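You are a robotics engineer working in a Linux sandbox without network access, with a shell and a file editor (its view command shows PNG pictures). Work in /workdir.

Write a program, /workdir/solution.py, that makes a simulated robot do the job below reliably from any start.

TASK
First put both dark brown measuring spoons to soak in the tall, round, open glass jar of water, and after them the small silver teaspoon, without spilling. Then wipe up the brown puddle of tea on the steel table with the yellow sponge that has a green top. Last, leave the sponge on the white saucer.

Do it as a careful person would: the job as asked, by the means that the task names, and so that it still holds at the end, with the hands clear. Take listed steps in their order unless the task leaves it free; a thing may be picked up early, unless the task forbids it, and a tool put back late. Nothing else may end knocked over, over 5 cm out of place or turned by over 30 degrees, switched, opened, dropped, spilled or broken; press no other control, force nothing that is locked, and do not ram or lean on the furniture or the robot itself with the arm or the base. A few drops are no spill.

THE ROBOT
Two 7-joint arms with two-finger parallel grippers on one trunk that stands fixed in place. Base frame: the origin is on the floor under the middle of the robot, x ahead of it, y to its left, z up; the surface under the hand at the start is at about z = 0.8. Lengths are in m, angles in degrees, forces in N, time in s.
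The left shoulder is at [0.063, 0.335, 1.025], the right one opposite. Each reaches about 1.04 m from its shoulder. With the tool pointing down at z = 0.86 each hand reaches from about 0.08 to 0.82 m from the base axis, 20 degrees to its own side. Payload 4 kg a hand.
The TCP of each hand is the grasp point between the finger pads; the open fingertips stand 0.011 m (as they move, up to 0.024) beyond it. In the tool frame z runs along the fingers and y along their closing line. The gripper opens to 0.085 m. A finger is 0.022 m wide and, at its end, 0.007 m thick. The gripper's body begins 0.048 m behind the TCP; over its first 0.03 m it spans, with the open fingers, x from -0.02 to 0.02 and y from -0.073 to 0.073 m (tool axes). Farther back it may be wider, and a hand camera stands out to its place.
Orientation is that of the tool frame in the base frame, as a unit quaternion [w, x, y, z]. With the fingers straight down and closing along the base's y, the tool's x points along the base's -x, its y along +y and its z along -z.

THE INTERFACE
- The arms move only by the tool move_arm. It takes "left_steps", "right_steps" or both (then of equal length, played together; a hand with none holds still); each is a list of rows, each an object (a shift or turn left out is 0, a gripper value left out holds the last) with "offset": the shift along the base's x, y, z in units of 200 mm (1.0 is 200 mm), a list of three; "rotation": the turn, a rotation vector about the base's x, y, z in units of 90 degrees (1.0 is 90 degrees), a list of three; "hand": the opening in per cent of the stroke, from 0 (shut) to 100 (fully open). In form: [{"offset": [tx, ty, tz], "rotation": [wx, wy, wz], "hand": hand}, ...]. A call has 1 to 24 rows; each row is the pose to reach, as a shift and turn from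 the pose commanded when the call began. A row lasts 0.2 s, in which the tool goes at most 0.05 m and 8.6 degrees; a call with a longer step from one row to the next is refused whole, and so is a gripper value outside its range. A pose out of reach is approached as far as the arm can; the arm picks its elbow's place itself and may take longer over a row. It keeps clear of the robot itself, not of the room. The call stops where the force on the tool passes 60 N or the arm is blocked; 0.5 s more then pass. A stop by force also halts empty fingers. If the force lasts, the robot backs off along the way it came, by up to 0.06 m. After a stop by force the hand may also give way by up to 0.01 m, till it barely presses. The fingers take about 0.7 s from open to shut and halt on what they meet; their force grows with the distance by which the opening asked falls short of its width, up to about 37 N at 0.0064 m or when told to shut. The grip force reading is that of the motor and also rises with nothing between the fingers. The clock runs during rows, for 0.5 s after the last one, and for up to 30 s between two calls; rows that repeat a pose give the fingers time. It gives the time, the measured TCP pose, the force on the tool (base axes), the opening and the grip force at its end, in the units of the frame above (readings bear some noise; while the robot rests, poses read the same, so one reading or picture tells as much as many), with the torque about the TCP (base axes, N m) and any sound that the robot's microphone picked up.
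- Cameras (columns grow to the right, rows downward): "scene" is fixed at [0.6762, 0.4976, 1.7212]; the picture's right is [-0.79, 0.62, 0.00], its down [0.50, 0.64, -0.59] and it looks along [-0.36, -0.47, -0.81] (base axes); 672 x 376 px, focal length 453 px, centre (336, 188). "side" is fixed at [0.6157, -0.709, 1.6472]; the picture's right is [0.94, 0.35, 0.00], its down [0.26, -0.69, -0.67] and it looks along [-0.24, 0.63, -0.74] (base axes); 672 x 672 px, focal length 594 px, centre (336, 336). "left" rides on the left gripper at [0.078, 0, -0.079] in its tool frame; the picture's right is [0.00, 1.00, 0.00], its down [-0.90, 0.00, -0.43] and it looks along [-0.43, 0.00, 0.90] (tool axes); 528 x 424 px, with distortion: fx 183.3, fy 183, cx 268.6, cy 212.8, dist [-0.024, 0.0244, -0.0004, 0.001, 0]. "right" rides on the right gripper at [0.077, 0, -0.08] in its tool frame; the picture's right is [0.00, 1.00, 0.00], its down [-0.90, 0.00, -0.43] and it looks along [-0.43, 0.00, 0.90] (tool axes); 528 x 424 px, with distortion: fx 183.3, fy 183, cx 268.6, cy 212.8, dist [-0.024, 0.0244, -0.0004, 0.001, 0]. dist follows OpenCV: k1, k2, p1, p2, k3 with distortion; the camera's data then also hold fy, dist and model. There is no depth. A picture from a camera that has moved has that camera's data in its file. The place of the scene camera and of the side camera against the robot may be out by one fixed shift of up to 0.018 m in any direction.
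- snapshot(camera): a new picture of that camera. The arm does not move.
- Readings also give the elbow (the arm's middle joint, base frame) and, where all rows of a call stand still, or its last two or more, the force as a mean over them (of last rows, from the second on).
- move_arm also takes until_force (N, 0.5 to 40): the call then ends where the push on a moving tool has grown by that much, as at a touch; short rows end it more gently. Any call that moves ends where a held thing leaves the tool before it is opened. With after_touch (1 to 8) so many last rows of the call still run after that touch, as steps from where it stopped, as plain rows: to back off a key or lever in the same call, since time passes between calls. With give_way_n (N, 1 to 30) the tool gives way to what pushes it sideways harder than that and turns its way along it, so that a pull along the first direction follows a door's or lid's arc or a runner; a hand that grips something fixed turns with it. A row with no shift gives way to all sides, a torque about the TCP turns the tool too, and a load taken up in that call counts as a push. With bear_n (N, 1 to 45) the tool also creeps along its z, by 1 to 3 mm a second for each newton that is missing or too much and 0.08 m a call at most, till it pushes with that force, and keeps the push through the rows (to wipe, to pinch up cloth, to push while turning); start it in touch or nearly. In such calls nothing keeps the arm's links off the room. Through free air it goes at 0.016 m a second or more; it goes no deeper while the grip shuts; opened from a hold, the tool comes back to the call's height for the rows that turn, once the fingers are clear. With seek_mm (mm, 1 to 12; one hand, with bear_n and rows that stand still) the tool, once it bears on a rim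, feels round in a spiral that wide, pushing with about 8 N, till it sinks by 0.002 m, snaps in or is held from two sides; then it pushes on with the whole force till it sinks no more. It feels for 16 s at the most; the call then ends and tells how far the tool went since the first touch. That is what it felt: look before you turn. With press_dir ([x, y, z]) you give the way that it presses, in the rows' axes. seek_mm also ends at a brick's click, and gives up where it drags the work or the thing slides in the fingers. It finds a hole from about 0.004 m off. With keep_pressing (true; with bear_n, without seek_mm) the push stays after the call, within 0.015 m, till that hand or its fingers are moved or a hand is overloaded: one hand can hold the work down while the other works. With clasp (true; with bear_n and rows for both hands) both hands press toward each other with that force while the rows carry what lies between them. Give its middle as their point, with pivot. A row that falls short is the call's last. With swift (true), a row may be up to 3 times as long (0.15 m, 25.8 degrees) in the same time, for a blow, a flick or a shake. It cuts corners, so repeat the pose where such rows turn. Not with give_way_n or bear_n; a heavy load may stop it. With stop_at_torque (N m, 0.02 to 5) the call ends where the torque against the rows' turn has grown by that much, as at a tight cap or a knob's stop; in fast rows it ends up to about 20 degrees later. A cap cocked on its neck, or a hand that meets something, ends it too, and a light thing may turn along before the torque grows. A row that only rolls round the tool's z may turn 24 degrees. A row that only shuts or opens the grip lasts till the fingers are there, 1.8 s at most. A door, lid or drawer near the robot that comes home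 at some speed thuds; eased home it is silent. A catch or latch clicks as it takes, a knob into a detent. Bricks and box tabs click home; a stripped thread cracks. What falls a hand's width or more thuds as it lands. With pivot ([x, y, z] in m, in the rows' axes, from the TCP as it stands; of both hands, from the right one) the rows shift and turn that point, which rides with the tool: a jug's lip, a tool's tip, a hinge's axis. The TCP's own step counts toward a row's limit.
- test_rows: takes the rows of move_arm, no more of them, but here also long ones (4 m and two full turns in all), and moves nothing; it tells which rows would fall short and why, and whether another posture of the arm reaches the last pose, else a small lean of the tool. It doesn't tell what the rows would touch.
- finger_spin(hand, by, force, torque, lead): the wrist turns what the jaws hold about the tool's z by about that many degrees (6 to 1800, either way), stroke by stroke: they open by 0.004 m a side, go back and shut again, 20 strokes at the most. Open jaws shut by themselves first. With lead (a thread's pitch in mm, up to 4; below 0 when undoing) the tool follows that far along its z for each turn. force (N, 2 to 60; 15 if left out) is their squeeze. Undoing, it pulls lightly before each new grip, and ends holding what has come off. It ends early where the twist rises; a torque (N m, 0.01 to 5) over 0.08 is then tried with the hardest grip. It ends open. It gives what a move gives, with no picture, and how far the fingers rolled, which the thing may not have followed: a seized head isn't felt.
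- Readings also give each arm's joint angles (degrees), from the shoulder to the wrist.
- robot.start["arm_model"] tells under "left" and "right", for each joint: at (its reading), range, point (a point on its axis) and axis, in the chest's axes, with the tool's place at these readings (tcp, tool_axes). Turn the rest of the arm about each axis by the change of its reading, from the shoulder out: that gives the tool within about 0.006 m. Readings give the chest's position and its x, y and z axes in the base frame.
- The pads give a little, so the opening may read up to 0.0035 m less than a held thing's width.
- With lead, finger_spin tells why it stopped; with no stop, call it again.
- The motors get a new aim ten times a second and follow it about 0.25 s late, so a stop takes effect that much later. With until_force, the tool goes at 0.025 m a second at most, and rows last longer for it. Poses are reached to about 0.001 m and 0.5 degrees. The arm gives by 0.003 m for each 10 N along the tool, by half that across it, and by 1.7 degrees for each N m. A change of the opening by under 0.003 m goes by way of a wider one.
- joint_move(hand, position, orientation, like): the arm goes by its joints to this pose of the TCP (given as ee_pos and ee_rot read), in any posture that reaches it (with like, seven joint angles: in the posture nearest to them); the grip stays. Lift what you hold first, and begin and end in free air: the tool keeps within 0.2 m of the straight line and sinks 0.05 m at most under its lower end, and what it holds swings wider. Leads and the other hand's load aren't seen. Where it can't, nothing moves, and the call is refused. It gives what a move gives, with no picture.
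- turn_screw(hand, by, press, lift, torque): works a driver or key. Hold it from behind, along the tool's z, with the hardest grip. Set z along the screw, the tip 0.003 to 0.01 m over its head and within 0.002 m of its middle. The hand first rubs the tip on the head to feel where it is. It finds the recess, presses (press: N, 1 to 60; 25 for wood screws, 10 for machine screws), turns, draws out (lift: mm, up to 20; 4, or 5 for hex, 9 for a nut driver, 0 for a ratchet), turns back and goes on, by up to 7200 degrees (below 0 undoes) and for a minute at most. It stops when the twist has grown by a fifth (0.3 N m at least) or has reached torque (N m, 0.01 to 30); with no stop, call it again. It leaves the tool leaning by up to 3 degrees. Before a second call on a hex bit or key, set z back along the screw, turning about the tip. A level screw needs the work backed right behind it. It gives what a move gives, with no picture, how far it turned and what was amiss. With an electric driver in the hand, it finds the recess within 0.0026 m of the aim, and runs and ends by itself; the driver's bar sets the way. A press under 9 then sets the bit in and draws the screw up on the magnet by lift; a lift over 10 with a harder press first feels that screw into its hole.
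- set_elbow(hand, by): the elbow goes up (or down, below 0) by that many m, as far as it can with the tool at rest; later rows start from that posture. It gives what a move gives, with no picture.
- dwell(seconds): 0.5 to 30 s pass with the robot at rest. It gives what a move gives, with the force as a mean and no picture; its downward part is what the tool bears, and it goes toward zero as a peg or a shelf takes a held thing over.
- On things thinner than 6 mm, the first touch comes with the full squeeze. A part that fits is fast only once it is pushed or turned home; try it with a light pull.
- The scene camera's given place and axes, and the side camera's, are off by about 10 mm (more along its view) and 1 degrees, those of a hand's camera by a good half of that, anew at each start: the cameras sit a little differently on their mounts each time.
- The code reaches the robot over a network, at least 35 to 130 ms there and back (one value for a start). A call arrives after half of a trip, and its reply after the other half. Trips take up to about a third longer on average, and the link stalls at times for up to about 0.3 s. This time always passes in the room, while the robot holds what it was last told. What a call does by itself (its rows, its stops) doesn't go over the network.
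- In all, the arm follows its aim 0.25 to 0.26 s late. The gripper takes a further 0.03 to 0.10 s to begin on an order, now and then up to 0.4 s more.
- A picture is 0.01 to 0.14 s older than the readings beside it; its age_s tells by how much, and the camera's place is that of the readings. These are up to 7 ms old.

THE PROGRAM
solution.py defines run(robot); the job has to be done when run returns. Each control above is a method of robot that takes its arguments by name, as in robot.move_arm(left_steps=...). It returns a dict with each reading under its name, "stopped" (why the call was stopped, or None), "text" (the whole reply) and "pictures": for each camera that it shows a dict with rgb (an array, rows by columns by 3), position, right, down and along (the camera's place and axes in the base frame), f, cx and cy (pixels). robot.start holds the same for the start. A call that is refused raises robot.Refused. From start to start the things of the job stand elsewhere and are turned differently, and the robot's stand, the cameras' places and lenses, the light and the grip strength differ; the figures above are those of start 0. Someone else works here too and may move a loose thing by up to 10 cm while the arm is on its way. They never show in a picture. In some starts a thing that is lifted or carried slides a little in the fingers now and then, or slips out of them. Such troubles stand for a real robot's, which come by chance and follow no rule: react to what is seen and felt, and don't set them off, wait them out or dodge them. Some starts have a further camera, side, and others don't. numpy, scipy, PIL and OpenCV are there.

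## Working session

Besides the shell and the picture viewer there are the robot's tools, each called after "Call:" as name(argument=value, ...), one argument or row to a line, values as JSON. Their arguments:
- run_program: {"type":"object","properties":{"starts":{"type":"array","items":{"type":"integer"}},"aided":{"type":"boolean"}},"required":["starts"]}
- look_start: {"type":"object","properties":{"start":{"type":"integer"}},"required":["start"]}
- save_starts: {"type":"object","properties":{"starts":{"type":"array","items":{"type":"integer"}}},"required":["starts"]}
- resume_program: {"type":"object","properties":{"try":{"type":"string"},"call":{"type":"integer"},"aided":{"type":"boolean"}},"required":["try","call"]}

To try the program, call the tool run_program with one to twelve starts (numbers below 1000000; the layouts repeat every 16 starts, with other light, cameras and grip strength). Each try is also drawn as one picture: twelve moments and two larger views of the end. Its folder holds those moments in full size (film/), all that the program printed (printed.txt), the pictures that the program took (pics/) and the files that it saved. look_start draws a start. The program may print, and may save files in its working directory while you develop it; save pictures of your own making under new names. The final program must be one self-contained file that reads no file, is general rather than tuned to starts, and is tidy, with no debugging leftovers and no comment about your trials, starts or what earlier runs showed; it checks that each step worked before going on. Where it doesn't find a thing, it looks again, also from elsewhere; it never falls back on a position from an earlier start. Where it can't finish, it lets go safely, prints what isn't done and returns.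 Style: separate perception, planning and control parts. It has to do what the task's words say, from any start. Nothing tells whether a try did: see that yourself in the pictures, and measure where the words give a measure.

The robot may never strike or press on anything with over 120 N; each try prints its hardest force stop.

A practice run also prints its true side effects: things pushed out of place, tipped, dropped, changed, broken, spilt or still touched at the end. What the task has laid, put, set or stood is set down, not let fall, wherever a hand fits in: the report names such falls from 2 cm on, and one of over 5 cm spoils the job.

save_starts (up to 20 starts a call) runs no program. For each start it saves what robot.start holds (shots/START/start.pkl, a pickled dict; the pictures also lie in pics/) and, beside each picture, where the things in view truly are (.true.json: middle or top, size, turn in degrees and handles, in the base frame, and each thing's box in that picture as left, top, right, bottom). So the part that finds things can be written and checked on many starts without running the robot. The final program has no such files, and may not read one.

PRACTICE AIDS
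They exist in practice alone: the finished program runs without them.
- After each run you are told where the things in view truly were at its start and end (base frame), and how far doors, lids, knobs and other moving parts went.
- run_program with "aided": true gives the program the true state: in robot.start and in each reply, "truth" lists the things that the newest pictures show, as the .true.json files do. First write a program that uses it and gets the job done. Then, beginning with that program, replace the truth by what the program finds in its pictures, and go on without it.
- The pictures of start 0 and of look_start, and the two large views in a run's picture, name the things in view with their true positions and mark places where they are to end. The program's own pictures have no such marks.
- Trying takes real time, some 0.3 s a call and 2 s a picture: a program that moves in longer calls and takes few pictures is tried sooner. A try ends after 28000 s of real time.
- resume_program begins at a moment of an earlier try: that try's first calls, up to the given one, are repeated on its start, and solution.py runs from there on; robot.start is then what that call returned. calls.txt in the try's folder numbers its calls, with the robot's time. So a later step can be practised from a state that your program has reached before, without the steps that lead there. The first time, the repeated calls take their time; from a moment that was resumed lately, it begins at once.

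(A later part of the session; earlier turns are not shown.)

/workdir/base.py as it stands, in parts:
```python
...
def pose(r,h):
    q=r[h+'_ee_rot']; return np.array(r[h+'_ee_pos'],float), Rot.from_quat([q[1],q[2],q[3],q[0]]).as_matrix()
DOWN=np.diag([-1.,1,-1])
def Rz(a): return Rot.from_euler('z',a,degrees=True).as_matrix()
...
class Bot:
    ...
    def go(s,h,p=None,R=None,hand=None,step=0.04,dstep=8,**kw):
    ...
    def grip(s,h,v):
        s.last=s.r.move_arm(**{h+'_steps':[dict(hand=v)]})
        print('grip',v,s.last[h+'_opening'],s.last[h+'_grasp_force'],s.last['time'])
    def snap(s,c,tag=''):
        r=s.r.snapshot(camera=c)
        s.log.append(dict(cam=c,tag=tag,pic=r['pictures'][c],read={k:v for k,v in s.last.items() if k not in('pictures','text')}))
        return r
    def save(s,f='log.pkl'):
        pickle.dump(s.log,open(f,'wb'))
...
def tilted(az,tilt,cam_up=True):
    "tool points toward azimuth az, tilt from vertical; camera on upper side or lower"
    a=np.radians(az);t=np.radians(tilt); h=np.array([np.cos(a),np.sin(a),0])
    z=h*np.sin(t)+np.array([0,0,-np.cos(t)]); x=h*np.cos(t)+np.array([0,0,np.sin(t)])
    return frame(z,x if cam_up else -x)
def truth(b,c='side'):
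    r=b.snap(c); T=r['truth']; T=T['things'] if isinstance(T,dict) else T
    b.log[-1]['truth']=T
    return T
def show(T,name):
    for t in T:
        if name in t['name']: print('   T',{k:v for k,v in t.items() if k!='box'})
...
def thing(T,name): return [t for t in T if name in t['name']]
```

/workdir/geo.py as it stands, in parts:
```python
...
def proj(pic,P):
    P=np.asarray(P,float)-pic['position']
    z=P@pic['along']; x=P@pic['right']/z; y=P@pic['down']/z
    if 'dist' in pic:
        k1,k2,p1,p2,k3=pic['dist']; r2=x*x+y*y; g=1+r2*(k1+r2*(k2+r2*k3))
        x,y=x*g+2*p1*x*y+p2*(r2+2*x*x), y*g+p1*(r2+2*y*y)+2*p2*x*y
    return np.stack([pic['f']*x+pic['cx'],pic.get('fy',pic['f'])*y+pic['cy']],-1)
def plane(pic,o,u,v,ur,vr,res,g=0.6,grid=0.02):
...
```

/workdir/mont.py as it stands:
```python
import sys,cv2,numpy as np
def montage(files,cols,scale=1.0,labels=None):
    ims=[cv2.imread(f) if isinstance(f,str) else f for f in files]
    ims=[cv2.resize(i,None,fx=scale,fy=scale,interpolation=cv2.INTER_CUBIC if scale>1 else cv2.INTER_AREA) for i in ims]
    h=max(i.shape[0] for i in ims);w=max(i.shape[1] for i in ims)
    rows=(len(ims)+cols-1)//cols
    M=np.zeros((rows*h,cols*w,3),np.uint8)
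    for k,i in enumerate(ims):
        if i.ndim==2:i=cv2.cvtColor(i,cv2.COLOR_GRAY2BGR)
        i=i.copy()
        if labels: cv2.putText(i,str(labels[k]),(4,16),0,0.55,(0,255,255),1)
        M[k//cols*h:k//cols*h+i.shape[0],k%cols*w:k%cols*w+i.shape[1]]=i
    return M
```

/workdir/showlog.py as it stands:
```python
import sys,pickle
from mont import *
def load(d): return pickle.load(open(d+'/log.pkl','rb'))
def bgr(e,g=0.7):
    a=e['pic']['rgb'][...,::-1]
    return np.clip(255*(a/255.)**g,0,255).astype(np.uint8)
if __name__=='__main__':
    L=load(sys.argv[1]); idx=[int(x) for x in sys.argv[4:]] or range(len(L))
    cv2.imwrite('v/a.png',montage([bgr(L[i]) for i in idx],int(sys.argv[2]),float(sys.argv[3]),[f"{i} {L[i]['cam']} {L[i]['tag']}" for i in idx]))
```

View /workdir/v/a.png

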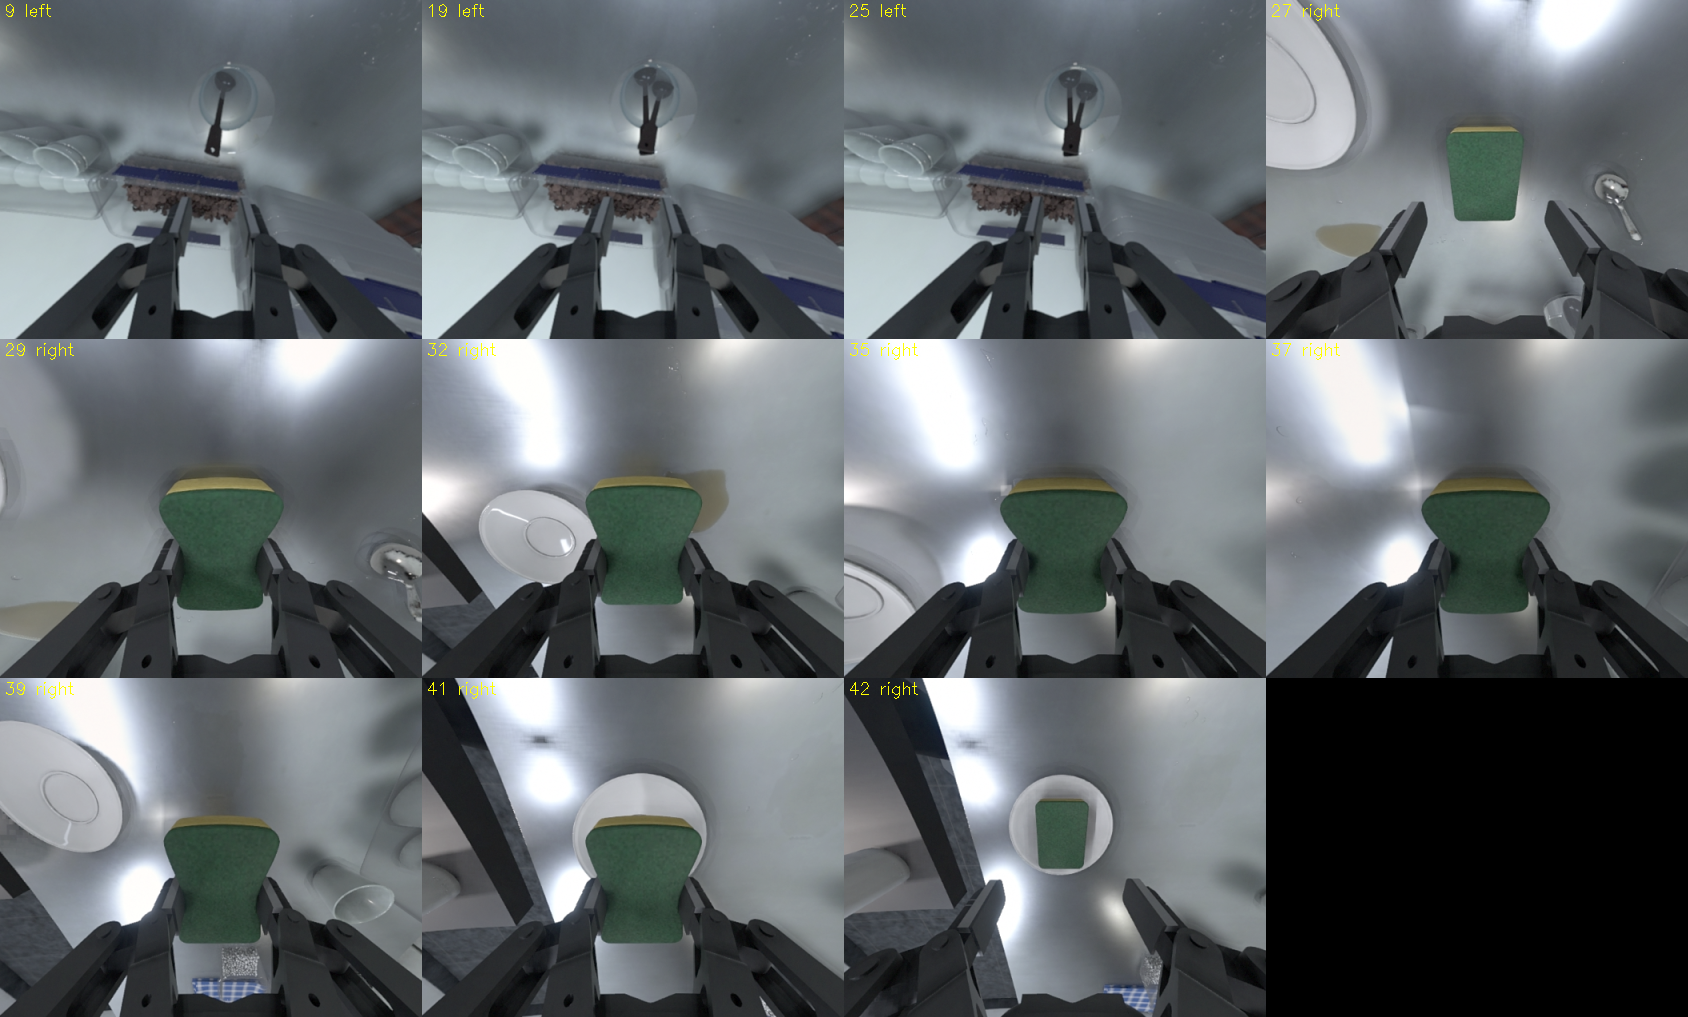

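```bash
cd /workdir; python3 -c "
from geo import *
from showlog import *
L=load('runs/005_start3')
for i,e in enumerate(L):
    if 'truth' in e:
        print(i,e['read']['time'],[t['centre'] for t in e['truth'] if 'jar' in t['name']],[t['centre'] for t in e['truth'] if 'teasp' in t['name']])
ims=[]
for i in (26,33,34,36,38,39,41,42,43):
    im=plane(L[i]['pic'],np.array([0,0,0.8]),np.array([0,1.,0]),np.array([1.,0,0]),(-0.3,-0.05),(0.52,0.8),0.0007,g=0.8,grid=0.05)
    ims.append(im)
cv2.imwrite('v/a.png',montage(ims,5))
"
```

```text
0 0.0 [[0.695, 0.229, 0.882]] [[0.461, 0.465, 0.807]]
1 9.7 [[0.695, 0.229, 0.882]] [[0.461, 0.465, 0.807]]
2 21.9 [[0.695, 0.229, 0.882]] [[0.461, 0.465, 0.807]]
3 26.3 [[0.695, 0.229, 0.882]] [[0.461, 0.465, 0.807]]
4 28.6 [[0.695, 0.229, 0.882]] [[0.461, 0.465, 0.807]]
5 31.2 [[0.695, 0.229, 0.882]] [[0.461, 0.465, 0.807]]
6 32.3 [[0.698, 0.227, 0.882]] [[0.461, 0.465, 0.807]]
7 34.9 [[0.698, 0.227, 0.882]] [[0.461, 0.465, 0.807]]
8 38.0 [[0.698, 0.227, 0.882]] [[0.461, 0.465, 0.807]]
10 46.0 [[0.698, 0.227, 0.882]] [[0.461, 0.465, 0.807]]
11 55.7 [[0.698, 0.227, 0.882]] [[0.461, 0.465, 0.807]]
12 68.0 [[0.698, 0.227, 0.882]] [[0.461, 0.465, 0.807]]
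13 72.3 [[0.698, 0.227, 0.882]] [[0.461, 0.465, 0.807]]
14 74.7 [[0.698, 0.227, 0.882]] [[0.461, 0.465, 0.807]]
15 77.3 [[0.698, 0.227, 0.882]] [[0.461, 0.465, 0.807]]
16 78.3 [[0.7, 0.228, 0.882]] [[0.461, 0.465, 0.807]]
17 81.0 [[0.7, 0.228, 0.882]] [[0.461, 0.465, 0.807]]
18 83.3 [[0.7, 0.228, 0.882]] [[0.461, 0.465, 0.807]]
20 90.1 [[0.7, 0.228, 0.882]] [[0.461, 0.465, 0.807]]
21 97.6 [[0.7, 0.228, 0.882]] [[0.461, 0.465, 0.807]]
22 112.7 [[0.7, 0.228, 0.882]] [[0.463, 0.151, 0.807]]
23 114.2 [[0.7, 0.228, 0.882]] [[0.463, 0.151, 0.807]]
24 117.8 [[0.7, 0.228, 0.882]] [[0.463, 0.151, 0.807]]
26 128.3 [[0.7, 0.228, 0.882]] [[0.463, 0.151, 0.807]]
28 133.1 [[0.7, 0.228, 0.882]] [[0.463, 0.151, 0.807]]
31 137.9 [[0.7, 0.228, 0.882]] [[0.463, 0.151, 0.807]]
36 149.2 [[0.7, 0.228, 0.882]] [[0.463, 0.151, 0.807]]
40 152.4 [[0.7, 0.228, 0.882]] [[0.463, 0.151, 0.807]]
43 159.8 [[0.7, 0.228, 0.882]] [[0.463, 0.151, 0.807]]
```

View /workdir/v/a.png

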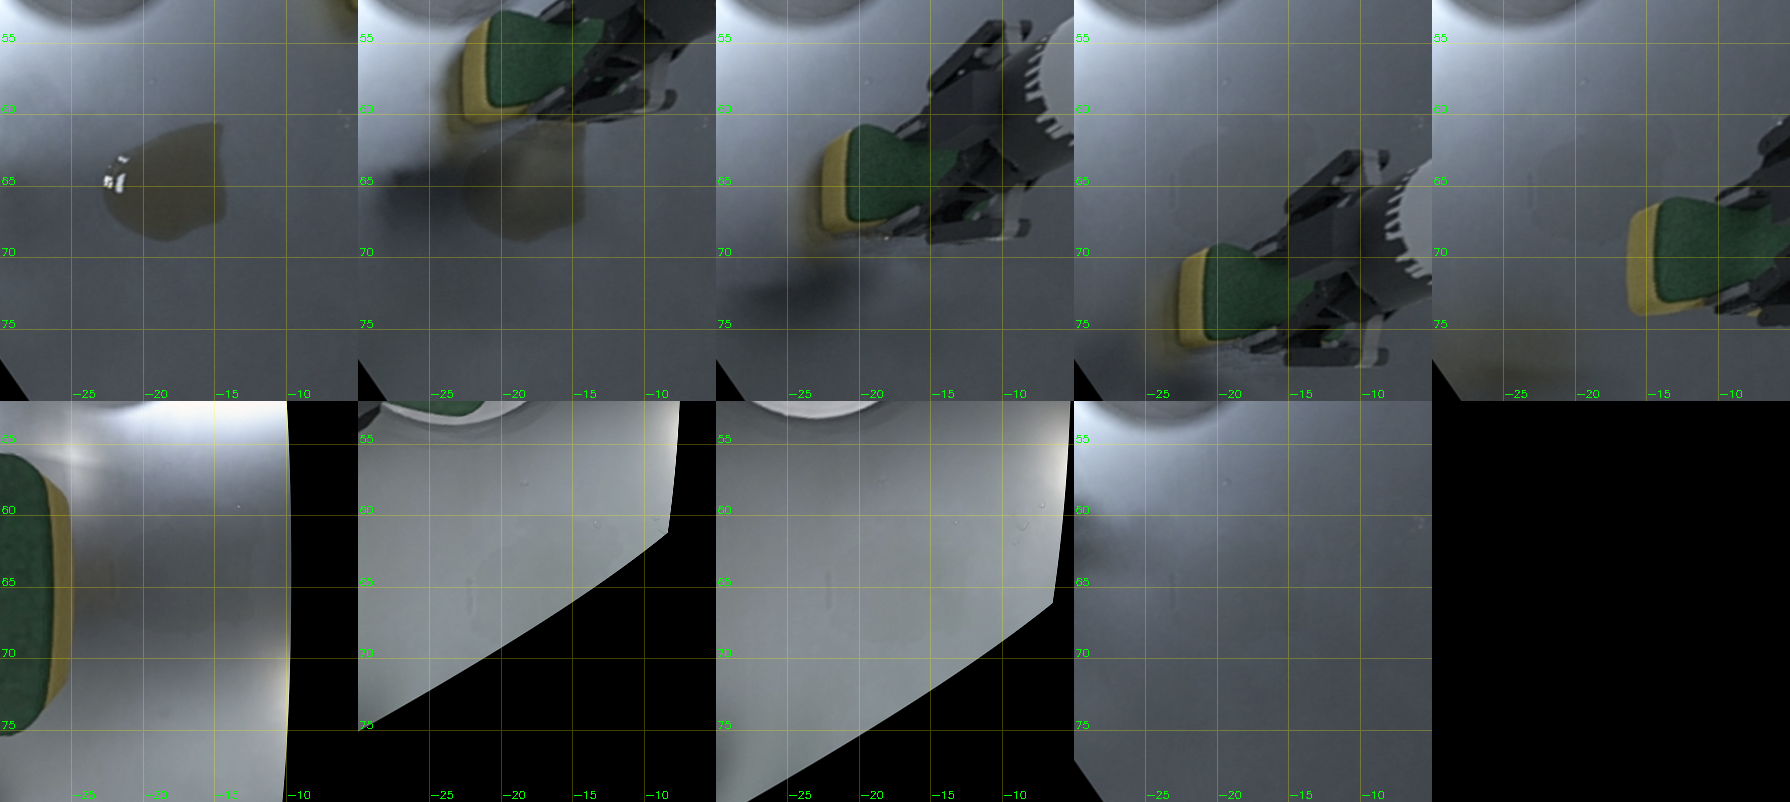

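```bash
cd /workdir; awk '$2>100 && $2<130' runs/005_start3/calls.txt; cat base.py > solution.py; cat >> solution.py <<'E'
def uv(a): a=np.radians(a); return np.array([np.cos(a),np.sin(a),0])
def inhand(b):
    t=thing(truth(b),'teaspoon')
    p,R=pose(b.last,'left')
    for x in t: print('   inhand',np.round(R.T@(np.array(x['centre'])-p),4),x['centre'],x['yaw'],x['tilt'],b.last['left_opening'])
def run(robot):
    b=Bot(robot)
    b.go('left',[0.5,0.25,1.1],Rz(58)@DOWN,hand=30)
    t=thing(truth(b),'teaspoon')[0]
    g=np.array([*t['centre'][:2],0.8])+uv(t['yaw'])*(0.042-0.07)
    R=tilted(t['yaw'],50)
    p=g-R@np.array([-0.011,0,0.0238])
    b.go('left',p+[0,0,0.1],R)
    b.go('left',p+[0,0,0.006],R); b.snap('left')
    b.go('left',p+[0,0,-0.006],R,step=0.001,until_force=2.5)
    p1,_=pose(b.last,'left')
    b.go('left',p1+[0,0,0.0005],R)
    b.grip('left',0); inhand(b)
    b.go('left',p1+[0,0,0.05],R); b.snap('left')
    b.go('left',p1+[0,0,0.27],tilted(t['yaw'],-20)); inhand(b)
    J=np.array([0.7,0.228,0]); az=-60
    R=tilted(az,22,False); a=uv(az)
    tip=lambda d,z: J+a*d+[0,0,z]-R@[0,0,0.024]
    b.go('left',tip(0.025,1.11),tilted(0,25,False))
    b.go('left',tip(0.025,1.09),R); inhand(b); b.snap('left')
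    b.go('left',tip(0.018,1.0),R); b.snap('left')
    r=b.go('left',tip(0.016,0.93),R,step=0.004,until_force=2.5); inhand(b); b.snap('left')
    b.grip('left',19); b.last=robot.dwell(seconds=1); show(truth(b),'s')
    p,_=pose(b.last,'left')
    b.go('left',p-R[:,2]*0.1,R); b.snap('left'); show(truth(b),'s')
    b.save()
E
```

```text
73 101.3 s move_arm
74 102.0 s move_arm
75 103.2 s move_arm
76 104.3 s move_arm
77 106.9 s move_arm
78 108.7 s move_arm
79 112.7 s move_arm
80 112.8 s snapshot
81 114.2 s move_arm
82 114.2 s snapshot
83 115.2 s move_arm
84 117.8 s dwell
85 117.8 s snapshot
86 120.0 s move_arm
87 124.0 s move_arm
88 124.1 s snapshot
89 128.3 s move_arm
90 128.3 s snapshot
```

Call:
resume_program(
  try="005_start3",
  call=78,
  aided=true,
)

```text
start 3: the program ran to its end; ended at 158 s after 34 calls; force stops 0; side effects: none; picture: runs/006_start3/film.png
truly, at the start (base frame, m): measuring spoon middle [0.422, 0.149, 0.803], turned 0.0 degrees; glass storage jar middle [0.695, 0.229, 0.882], turned 52.0 degrees; measuring spoon middle [0.419, 0.078, 0.803], turned 0.0 degrees; teaspoon middle [0.461, 0.465, 0.807], turned -108.0 degrees; sponge middle [0.466, -0.032, 0.816]; saucer middle [0.444, -0.228, 0.81], turned 109.0 degrees
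truly, at the end (base frame, m): measuring spoon middle [0.713, 0.246, 0.892], turned -178.0 degrees; glass storage jar middle [0.699, 0.228, 0.882], turned 50.0 degrees; measuring spoon middle [0.711, 0.225, 0.887], turned -156.0 degrees; teaspoon middle [0.627, 0.313, 0.807], turned -133.0 degrees; sponge middle [0.466, -0.032, 0.816]; saucer middle [0.444, -0.228, 0.81], turned 109.0 degrees; front handle of the herb box middle [0.865, 0.179, 0.897], turned to 0.0 degrees (shut 0.0, open 95.0); herb box middle [0.974, 0.196, 0.863], turned -81.0 degrees; front handle of the second large storage box middle [0.875, 0.595, 1.095], turned to 0.0 degrees (shut 0.0, open 95.0); front handle of the first large storage box middle [0.875, 0.595, 1.04], turned to 0.0 degrees (shut 0.0, open 95.0); tea cup middle [0.912, -0.064, 0.862], turned -90.0 degrees; tea cup middle [0.912, -0.064, 0.838], turned -90.0 degrees
truly, parts that move: front handle of the herb box turns from 0 (shut) to 95 (open) degrees: 0 at the start, 0 to 0 on the way, 0 at the end; front handle of the second large storage box turns from 0 (shut) to 95 (open) degrees: 0 at the start, 0 to 0 on the way, 0 at the end; front handle of the first large storage box turns from 0 (shut) to 95 (open) degrees: 0 at the start, 0 to 0 on the way, 0 at the end
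3, 0.807], 'size': [0.14, 0.029, 0.014], 'yaw': -133.0, 'tilt': 13, 'foot_top_z': [0.797, 0.818], 'handles': [[0.64, 0.327, 0.807]]}
   T {'name': 'sponge', 'centre': [0.466, -0.032, 0.816], 'corners': [[0.518, -0.045, 0.803], [0.498, 0.011, 0.803], [0.414, -0.018, 0.817], [0.434, -0.075, 0.803]], 'top_z': 0.832}
   T {'name': 'saucer', 'centre': [0.444, -0.228, 0.81], 'size': [0.15, 0.148, 0.02], 'yaw': 109.0, 'tilt': 0, 'foot_top_z': [0.8, 0.82]}
   T {'name': 'front handle of the second large storage box', 'centre': [0.875, 0.595, 1.095], 'handles': [[0.875, 0.595, 1.081]], 'moves': 'turns', 'axis': [0.01, 1.0, 0.0], 'pivot': [0.875, 0.595, 1.111], 'now': 0.0, 'shut_open': [0.0, 95.0]}
   T {'name': 'front handle of the first large storage box', 'centre': [0.875, 0.595, 1.04], 'handles': [[0.875, 0.595, 1.026]], 'moves': 'turns', 'axis': [0.01, 1.0, 0.0], 'pivot': [0.875, 0.595, 1.056], 'now': 0.0, 'shut_open': [0.0, 95.0]}
left err [ 0.0187 -0.0324 -0.0926] 23.7 [-16.9, 67.0, -119.1, 51.6, 89.7, 103.5, 175.5] [0.2, 0.8, -0.2] 0.016 157.5
   T {'name': 'measuring spoon', 'centre': [0.713, 0.246, 0.892], 'size': [0.19, 0.039, 0.022], 'yaw': -178.0, 'tilt': 70, 'foot_top_z': [0.798, 0.986]}
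   T {'name': 'glass storage jar', 'centre': [0.699, 0.228, 0.882], 'size': [0.1, 0.1, 0.164], 'yaw': 50.0, 'tilt': 0, 'foot_top_z': [0.8, 0.964]}
   T {'name': 'measuring spoon', 'centre': [0.711, 0.225, 0.887], 'size': [0.19, 0.039, 0.022], 'yaw': -156.0, 'tilt': 62, 'foot_top_z': [0.797, 0.977]}
   T {'name': 'teaspoon', 'centre': [0.627, 0.313, 0.807], 'size': [0.14, 0.029, 0.014], 'yaw': -133.0, 'tilt': 13, 'foot_top_z': [0.797, 0.818], 'handles': [[0.64, 0.327, 0.807]]}
   T {'name': 'sponge', 'centre': [0.466, -0.032, 0.816], 'corners': [[0.518, -0.045, 0.803], [0.498, 0.011, 0.803], [0.414, -0.018, 0.817], [0.434, -0.075, 0.803]], 'top_z': 0.832}
   T {'name': 'saucer', 'centre': [0.444, -0.228, 0.81], 'size': [0.15, 0.148, 0.02], 'yaw': 109.0, 'tilt': 0, 'foot_top_z': [0.8, 0.82]}
   T {'name': 'front handle of the second large storage box', 'centre': [0.875, 0.595, 1.095], 'handles': [[0.875, 0.595, 1.081]], 'moves': 'turns', 'axis': [0.01, 1.0, 0.0], 'pivot': [0.875, 0.595, 1.111], 'now': 0.0, 'shut_open': [0.0, 95.0]}
   T {'name': 'front handle of the first large storage box', 'centre': [0.875, 0.595, 1.04], 'handles': [[0.875, 0.595, 1.026]], 'moves': 'turns', 'axis': [0.01, 1.0, 0.0], 'pivot': [0.875, 0.595, 1.056], 'now': 0.0, 'shut_open': [0.0, 95.0]}
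```

```bash
cd /workdir; cut -c1-180 runs/006_start3/printed.txt | grep -v "T {" ; python3 showlog.py runs/006_start3 4 0.8
```

```text
left err [0.0003 0.0002 0.0024] 0.52 [-9.5, 21.1, -30.7, 73.1, 11.1, 88.5, 102.3] [0.4, 0.6, -0.8] 0.0257 110.8
left err [-0.0372 -0.0222  0.0427] 12.79 [-17.7, 67.2, -38.5, 24.7, 5.1, 117.3, 124.3] [0.1, 0.2, -1.5] 0.0257 112.8
left err [-0.0345 -0.02    0.1244] 11.88 [-17.3, 68.1, -33.9, 24.1, 1.1, 117.0, 126.4] [-0.2, 0.1, 0.1] 0.0257 113.6
left err [-0.0225 -0.0088  0.0255] 6.2 [-17.0, 82.3, -31.5, 14.5, -0.9, 117.6, 133.8] [0.3, 1.1, 0.1] 0.0257 141.2
left err [-0.0011 -0.0003 -0.0009] 6.2 [-17.3, 81.9, -31.6, 15.7, -0.9, 116.9, 133.9] [0.6, 1.4, 0.4] 0.0257 142.0
grip 0 0.0 16.4 143.0
   inhand [-0.0138 -0.0089  0.0374] [0.627, 0.313, 0.807] -133.0 13 0.0
left err [-0.0021 -0.0005 -0.0473] 5.83 [-17.5, 81.7, -31.8, 15.9, -1.2, 117.1, 133.8] [0.3, 0.0, -0.3] 0.0 143.8
left err [0.0005 0.0007 0.0002] 0.48 [-5.5, 29.2, -25.8, 61.5, 30.1, 83.0, 114.7] [0.7, 0.0, -0.1] 0.0 146.5
   inhand [ 0.1213 -0.0089  0.282 ] [0.627, 0.313, 0.807] -133.0 13 0.0
left err [-0.0006 -0.0014 -0.0003] 0.39 [-3.8, 35.2, -37.9, 53.3, 32.3, 74.6, 153.3] [-0.6, 0.2, 0.8] 0.0 148.3
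left err [ 0.0007 -0.      0.0082] 25.24 [-16.1, 63.6, -115.1, 48.6, 86.6, 102.1, 175.5] [-0.4, -0.4, 0.5] 0.0 150.7
   inhand [0.2379 0.0335 0.2387] [0.627, 0.313, 0.807] -133.0 13 0.0
left err [ 0.0034 -0.0057  0.0972] 25.26 [-15.0, 65.8, -121.0, 49.3, 92.6, 105.4, 174.9] [-0.2, 0.3, -0.5] 0.0 151.6
left err [ 0.0035 -0.0042  0.1491] 23.7 [-16.9, 67.0, -119.1, 51.7, 89.7, 103.5, 175.5] [-0.1, -0.1, 0.5] 0.0 154.0
   inhand [0.2264 0.0305 0.2236] [0.627, 0.313, 0.807] -133.0 13 0.0
grip 19 0.016 0.0 155.1
left err [ 0.0187 -0.0324 -0.0926] 23.7 [-16.9, 67.0, -119.1, 51.6, 89.7, 103.5, 175.5] [0.2, 0.8, -0.2] 0.016 157.5
```

View /workdir/v/a.png

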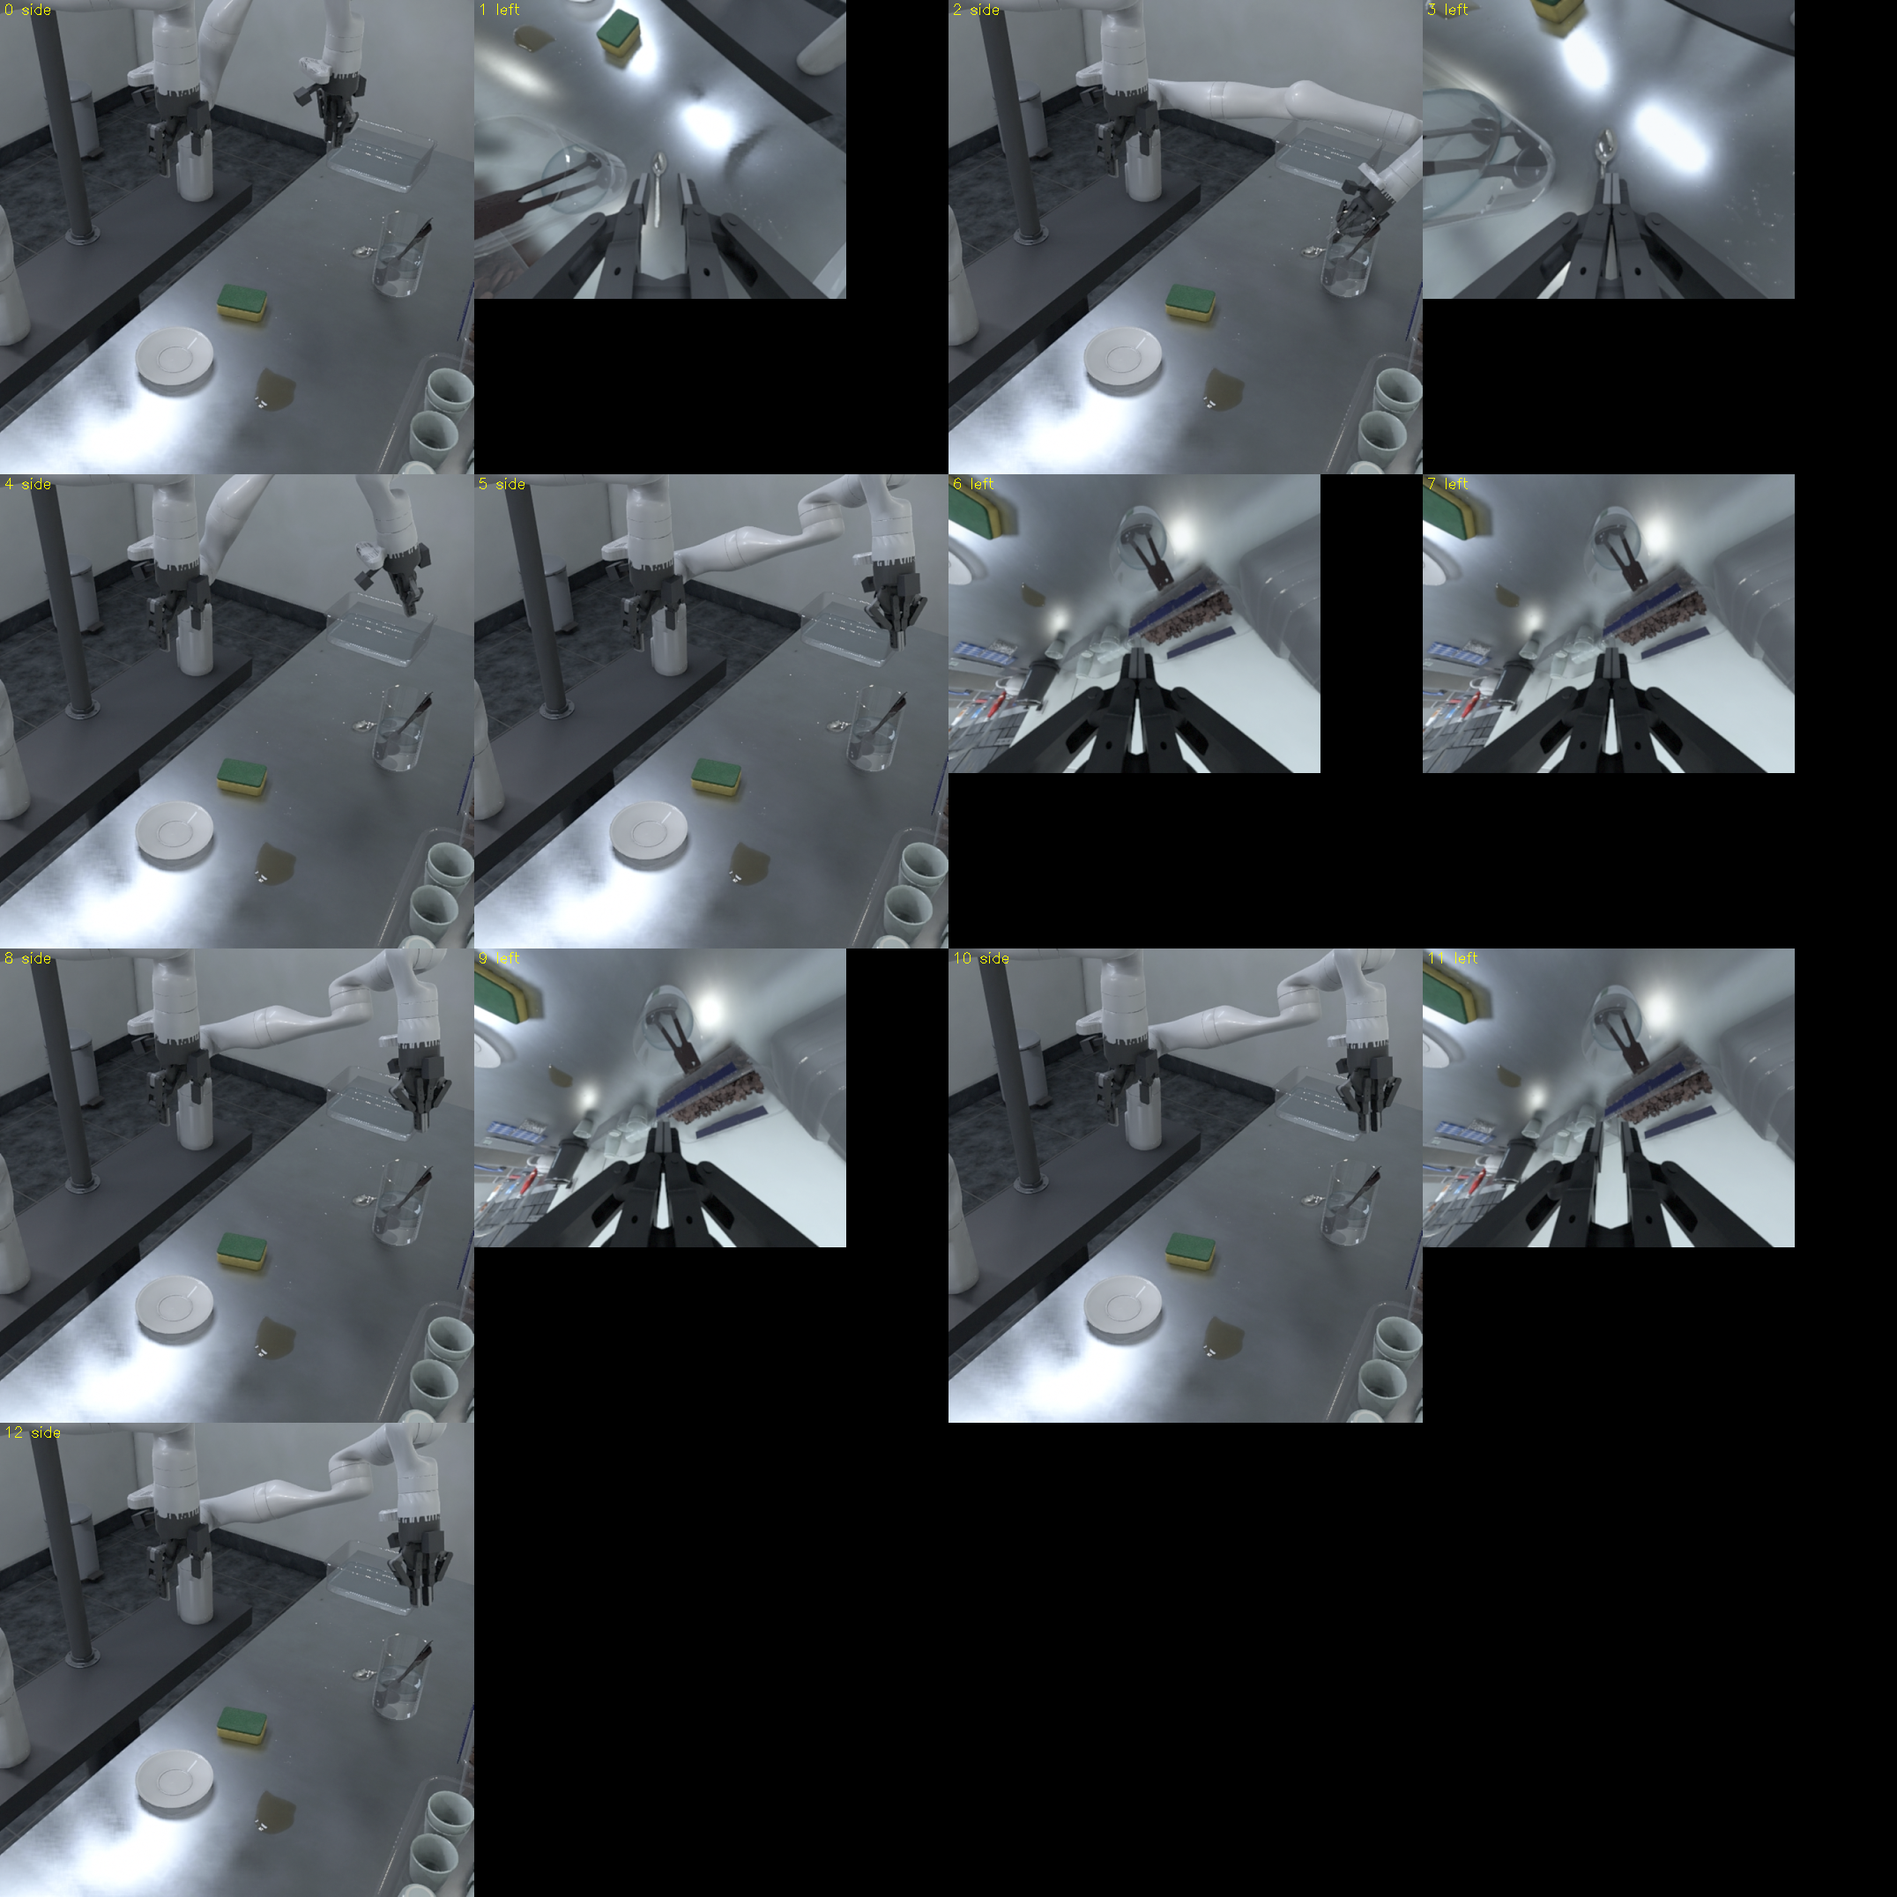

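```bash
cd /workdir; cat > t1.py <<'E'
from geo import *
from mont import *
ims=[];lab=[]
for s,h in ((0,'left'),(0,'right'),(1,'left'),(4,'left'),(7,'left'),(3,'left'),(9,'right'),(12,'right')):
    d=pickle.load(open(f'shots/{s}/start.pkl','rb')); pic=d['pictures'][h]; p,R=pose(d,h)
    print(s,h,np.round(R.T@(pic['position']-p),4),np.round(R.T@pic['along'],3),pic['f'],pic['cx'],pic['cy'],pic['dist'])
    im=np.clip(255*(pic['rgb'][...,::-1]/255.)**0.55,0,255).astype(np.uint8)
    k=2.8; im=cv2.resize(im[215:350,110:420],None,fx=k,fy=k,interpolation=cv2.INTER_CUBIC)
    for sg in(-1,1):
        for x in(-0.011,0.011):
            for y in(0.0426,0.0491):
                for z in(-0.0265,0.011):
                    q=(proj(pic,p+R@[x,sg*y,z])-[110,215]+0.5)*k-0.5
                    cv2.circle(im,tuple(int(round(v)) for v in q),2,(0,255,255),-1)
    ims.append(im);lab.append(f'{s}{h}')
cv2.imwrite('v/a.png',montage(ims,2,1,lab))
E
python3 t1.py
```

```text
0 left [ 0.0777  0.0005 -0.0789] [-0.43   0.     0.903] 183.3 268.6 212.8 [-0.024   0.0244 -0.0004  0.001   0.    ]
0 right [ 0.077  -0.0001 -0.0796] [-0.43   0.     0.903] 183.3 268.6 212.8 [-0.024   0.0244 -0.0004  0.001   0.    ]
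1 left [ 0.0749  0.0009 -0.0773] [-0.431  0.001  0.902] 183.3 268.6 212.8 [-0.024   0.0244 -0.0004  0.001   0.    ]
4 left [ 0.0772  0.0013 -0.0799] [-0.431  0.001  0.903] 183.3 268.6 212.8 [-0.024   0.0244 -0.0004  0.001   0.    ]
7 left [ 0.0774  0.0006 -0.08  ] [-0.431  0.     0.902] 183.3 268.6 212.8 [-0.024   0.0244 -0.0004  0.001   0.    ]
3 left [ 0.0777 -0.0006 -0.08  ] [-0.43  -0.002  0.903] 183.3 268.6 212.8 [-0.024   0.0244 -0.0004  0.001   0.    ]
9 right [ 0.077   0.0002 -0.0795] [-0.43  -0.002  0.903] 183.3 268.6 212.8 [-0.024   0.0244 -0.0004  0.001   0.    ]
12 right [ 0.0769  0.0002 -0.0798] [-0.431 -0.001  0.902] 183.3 268.6 212.8 [-0.024   0.0244 -0.0004  0.001   0.    ]
```

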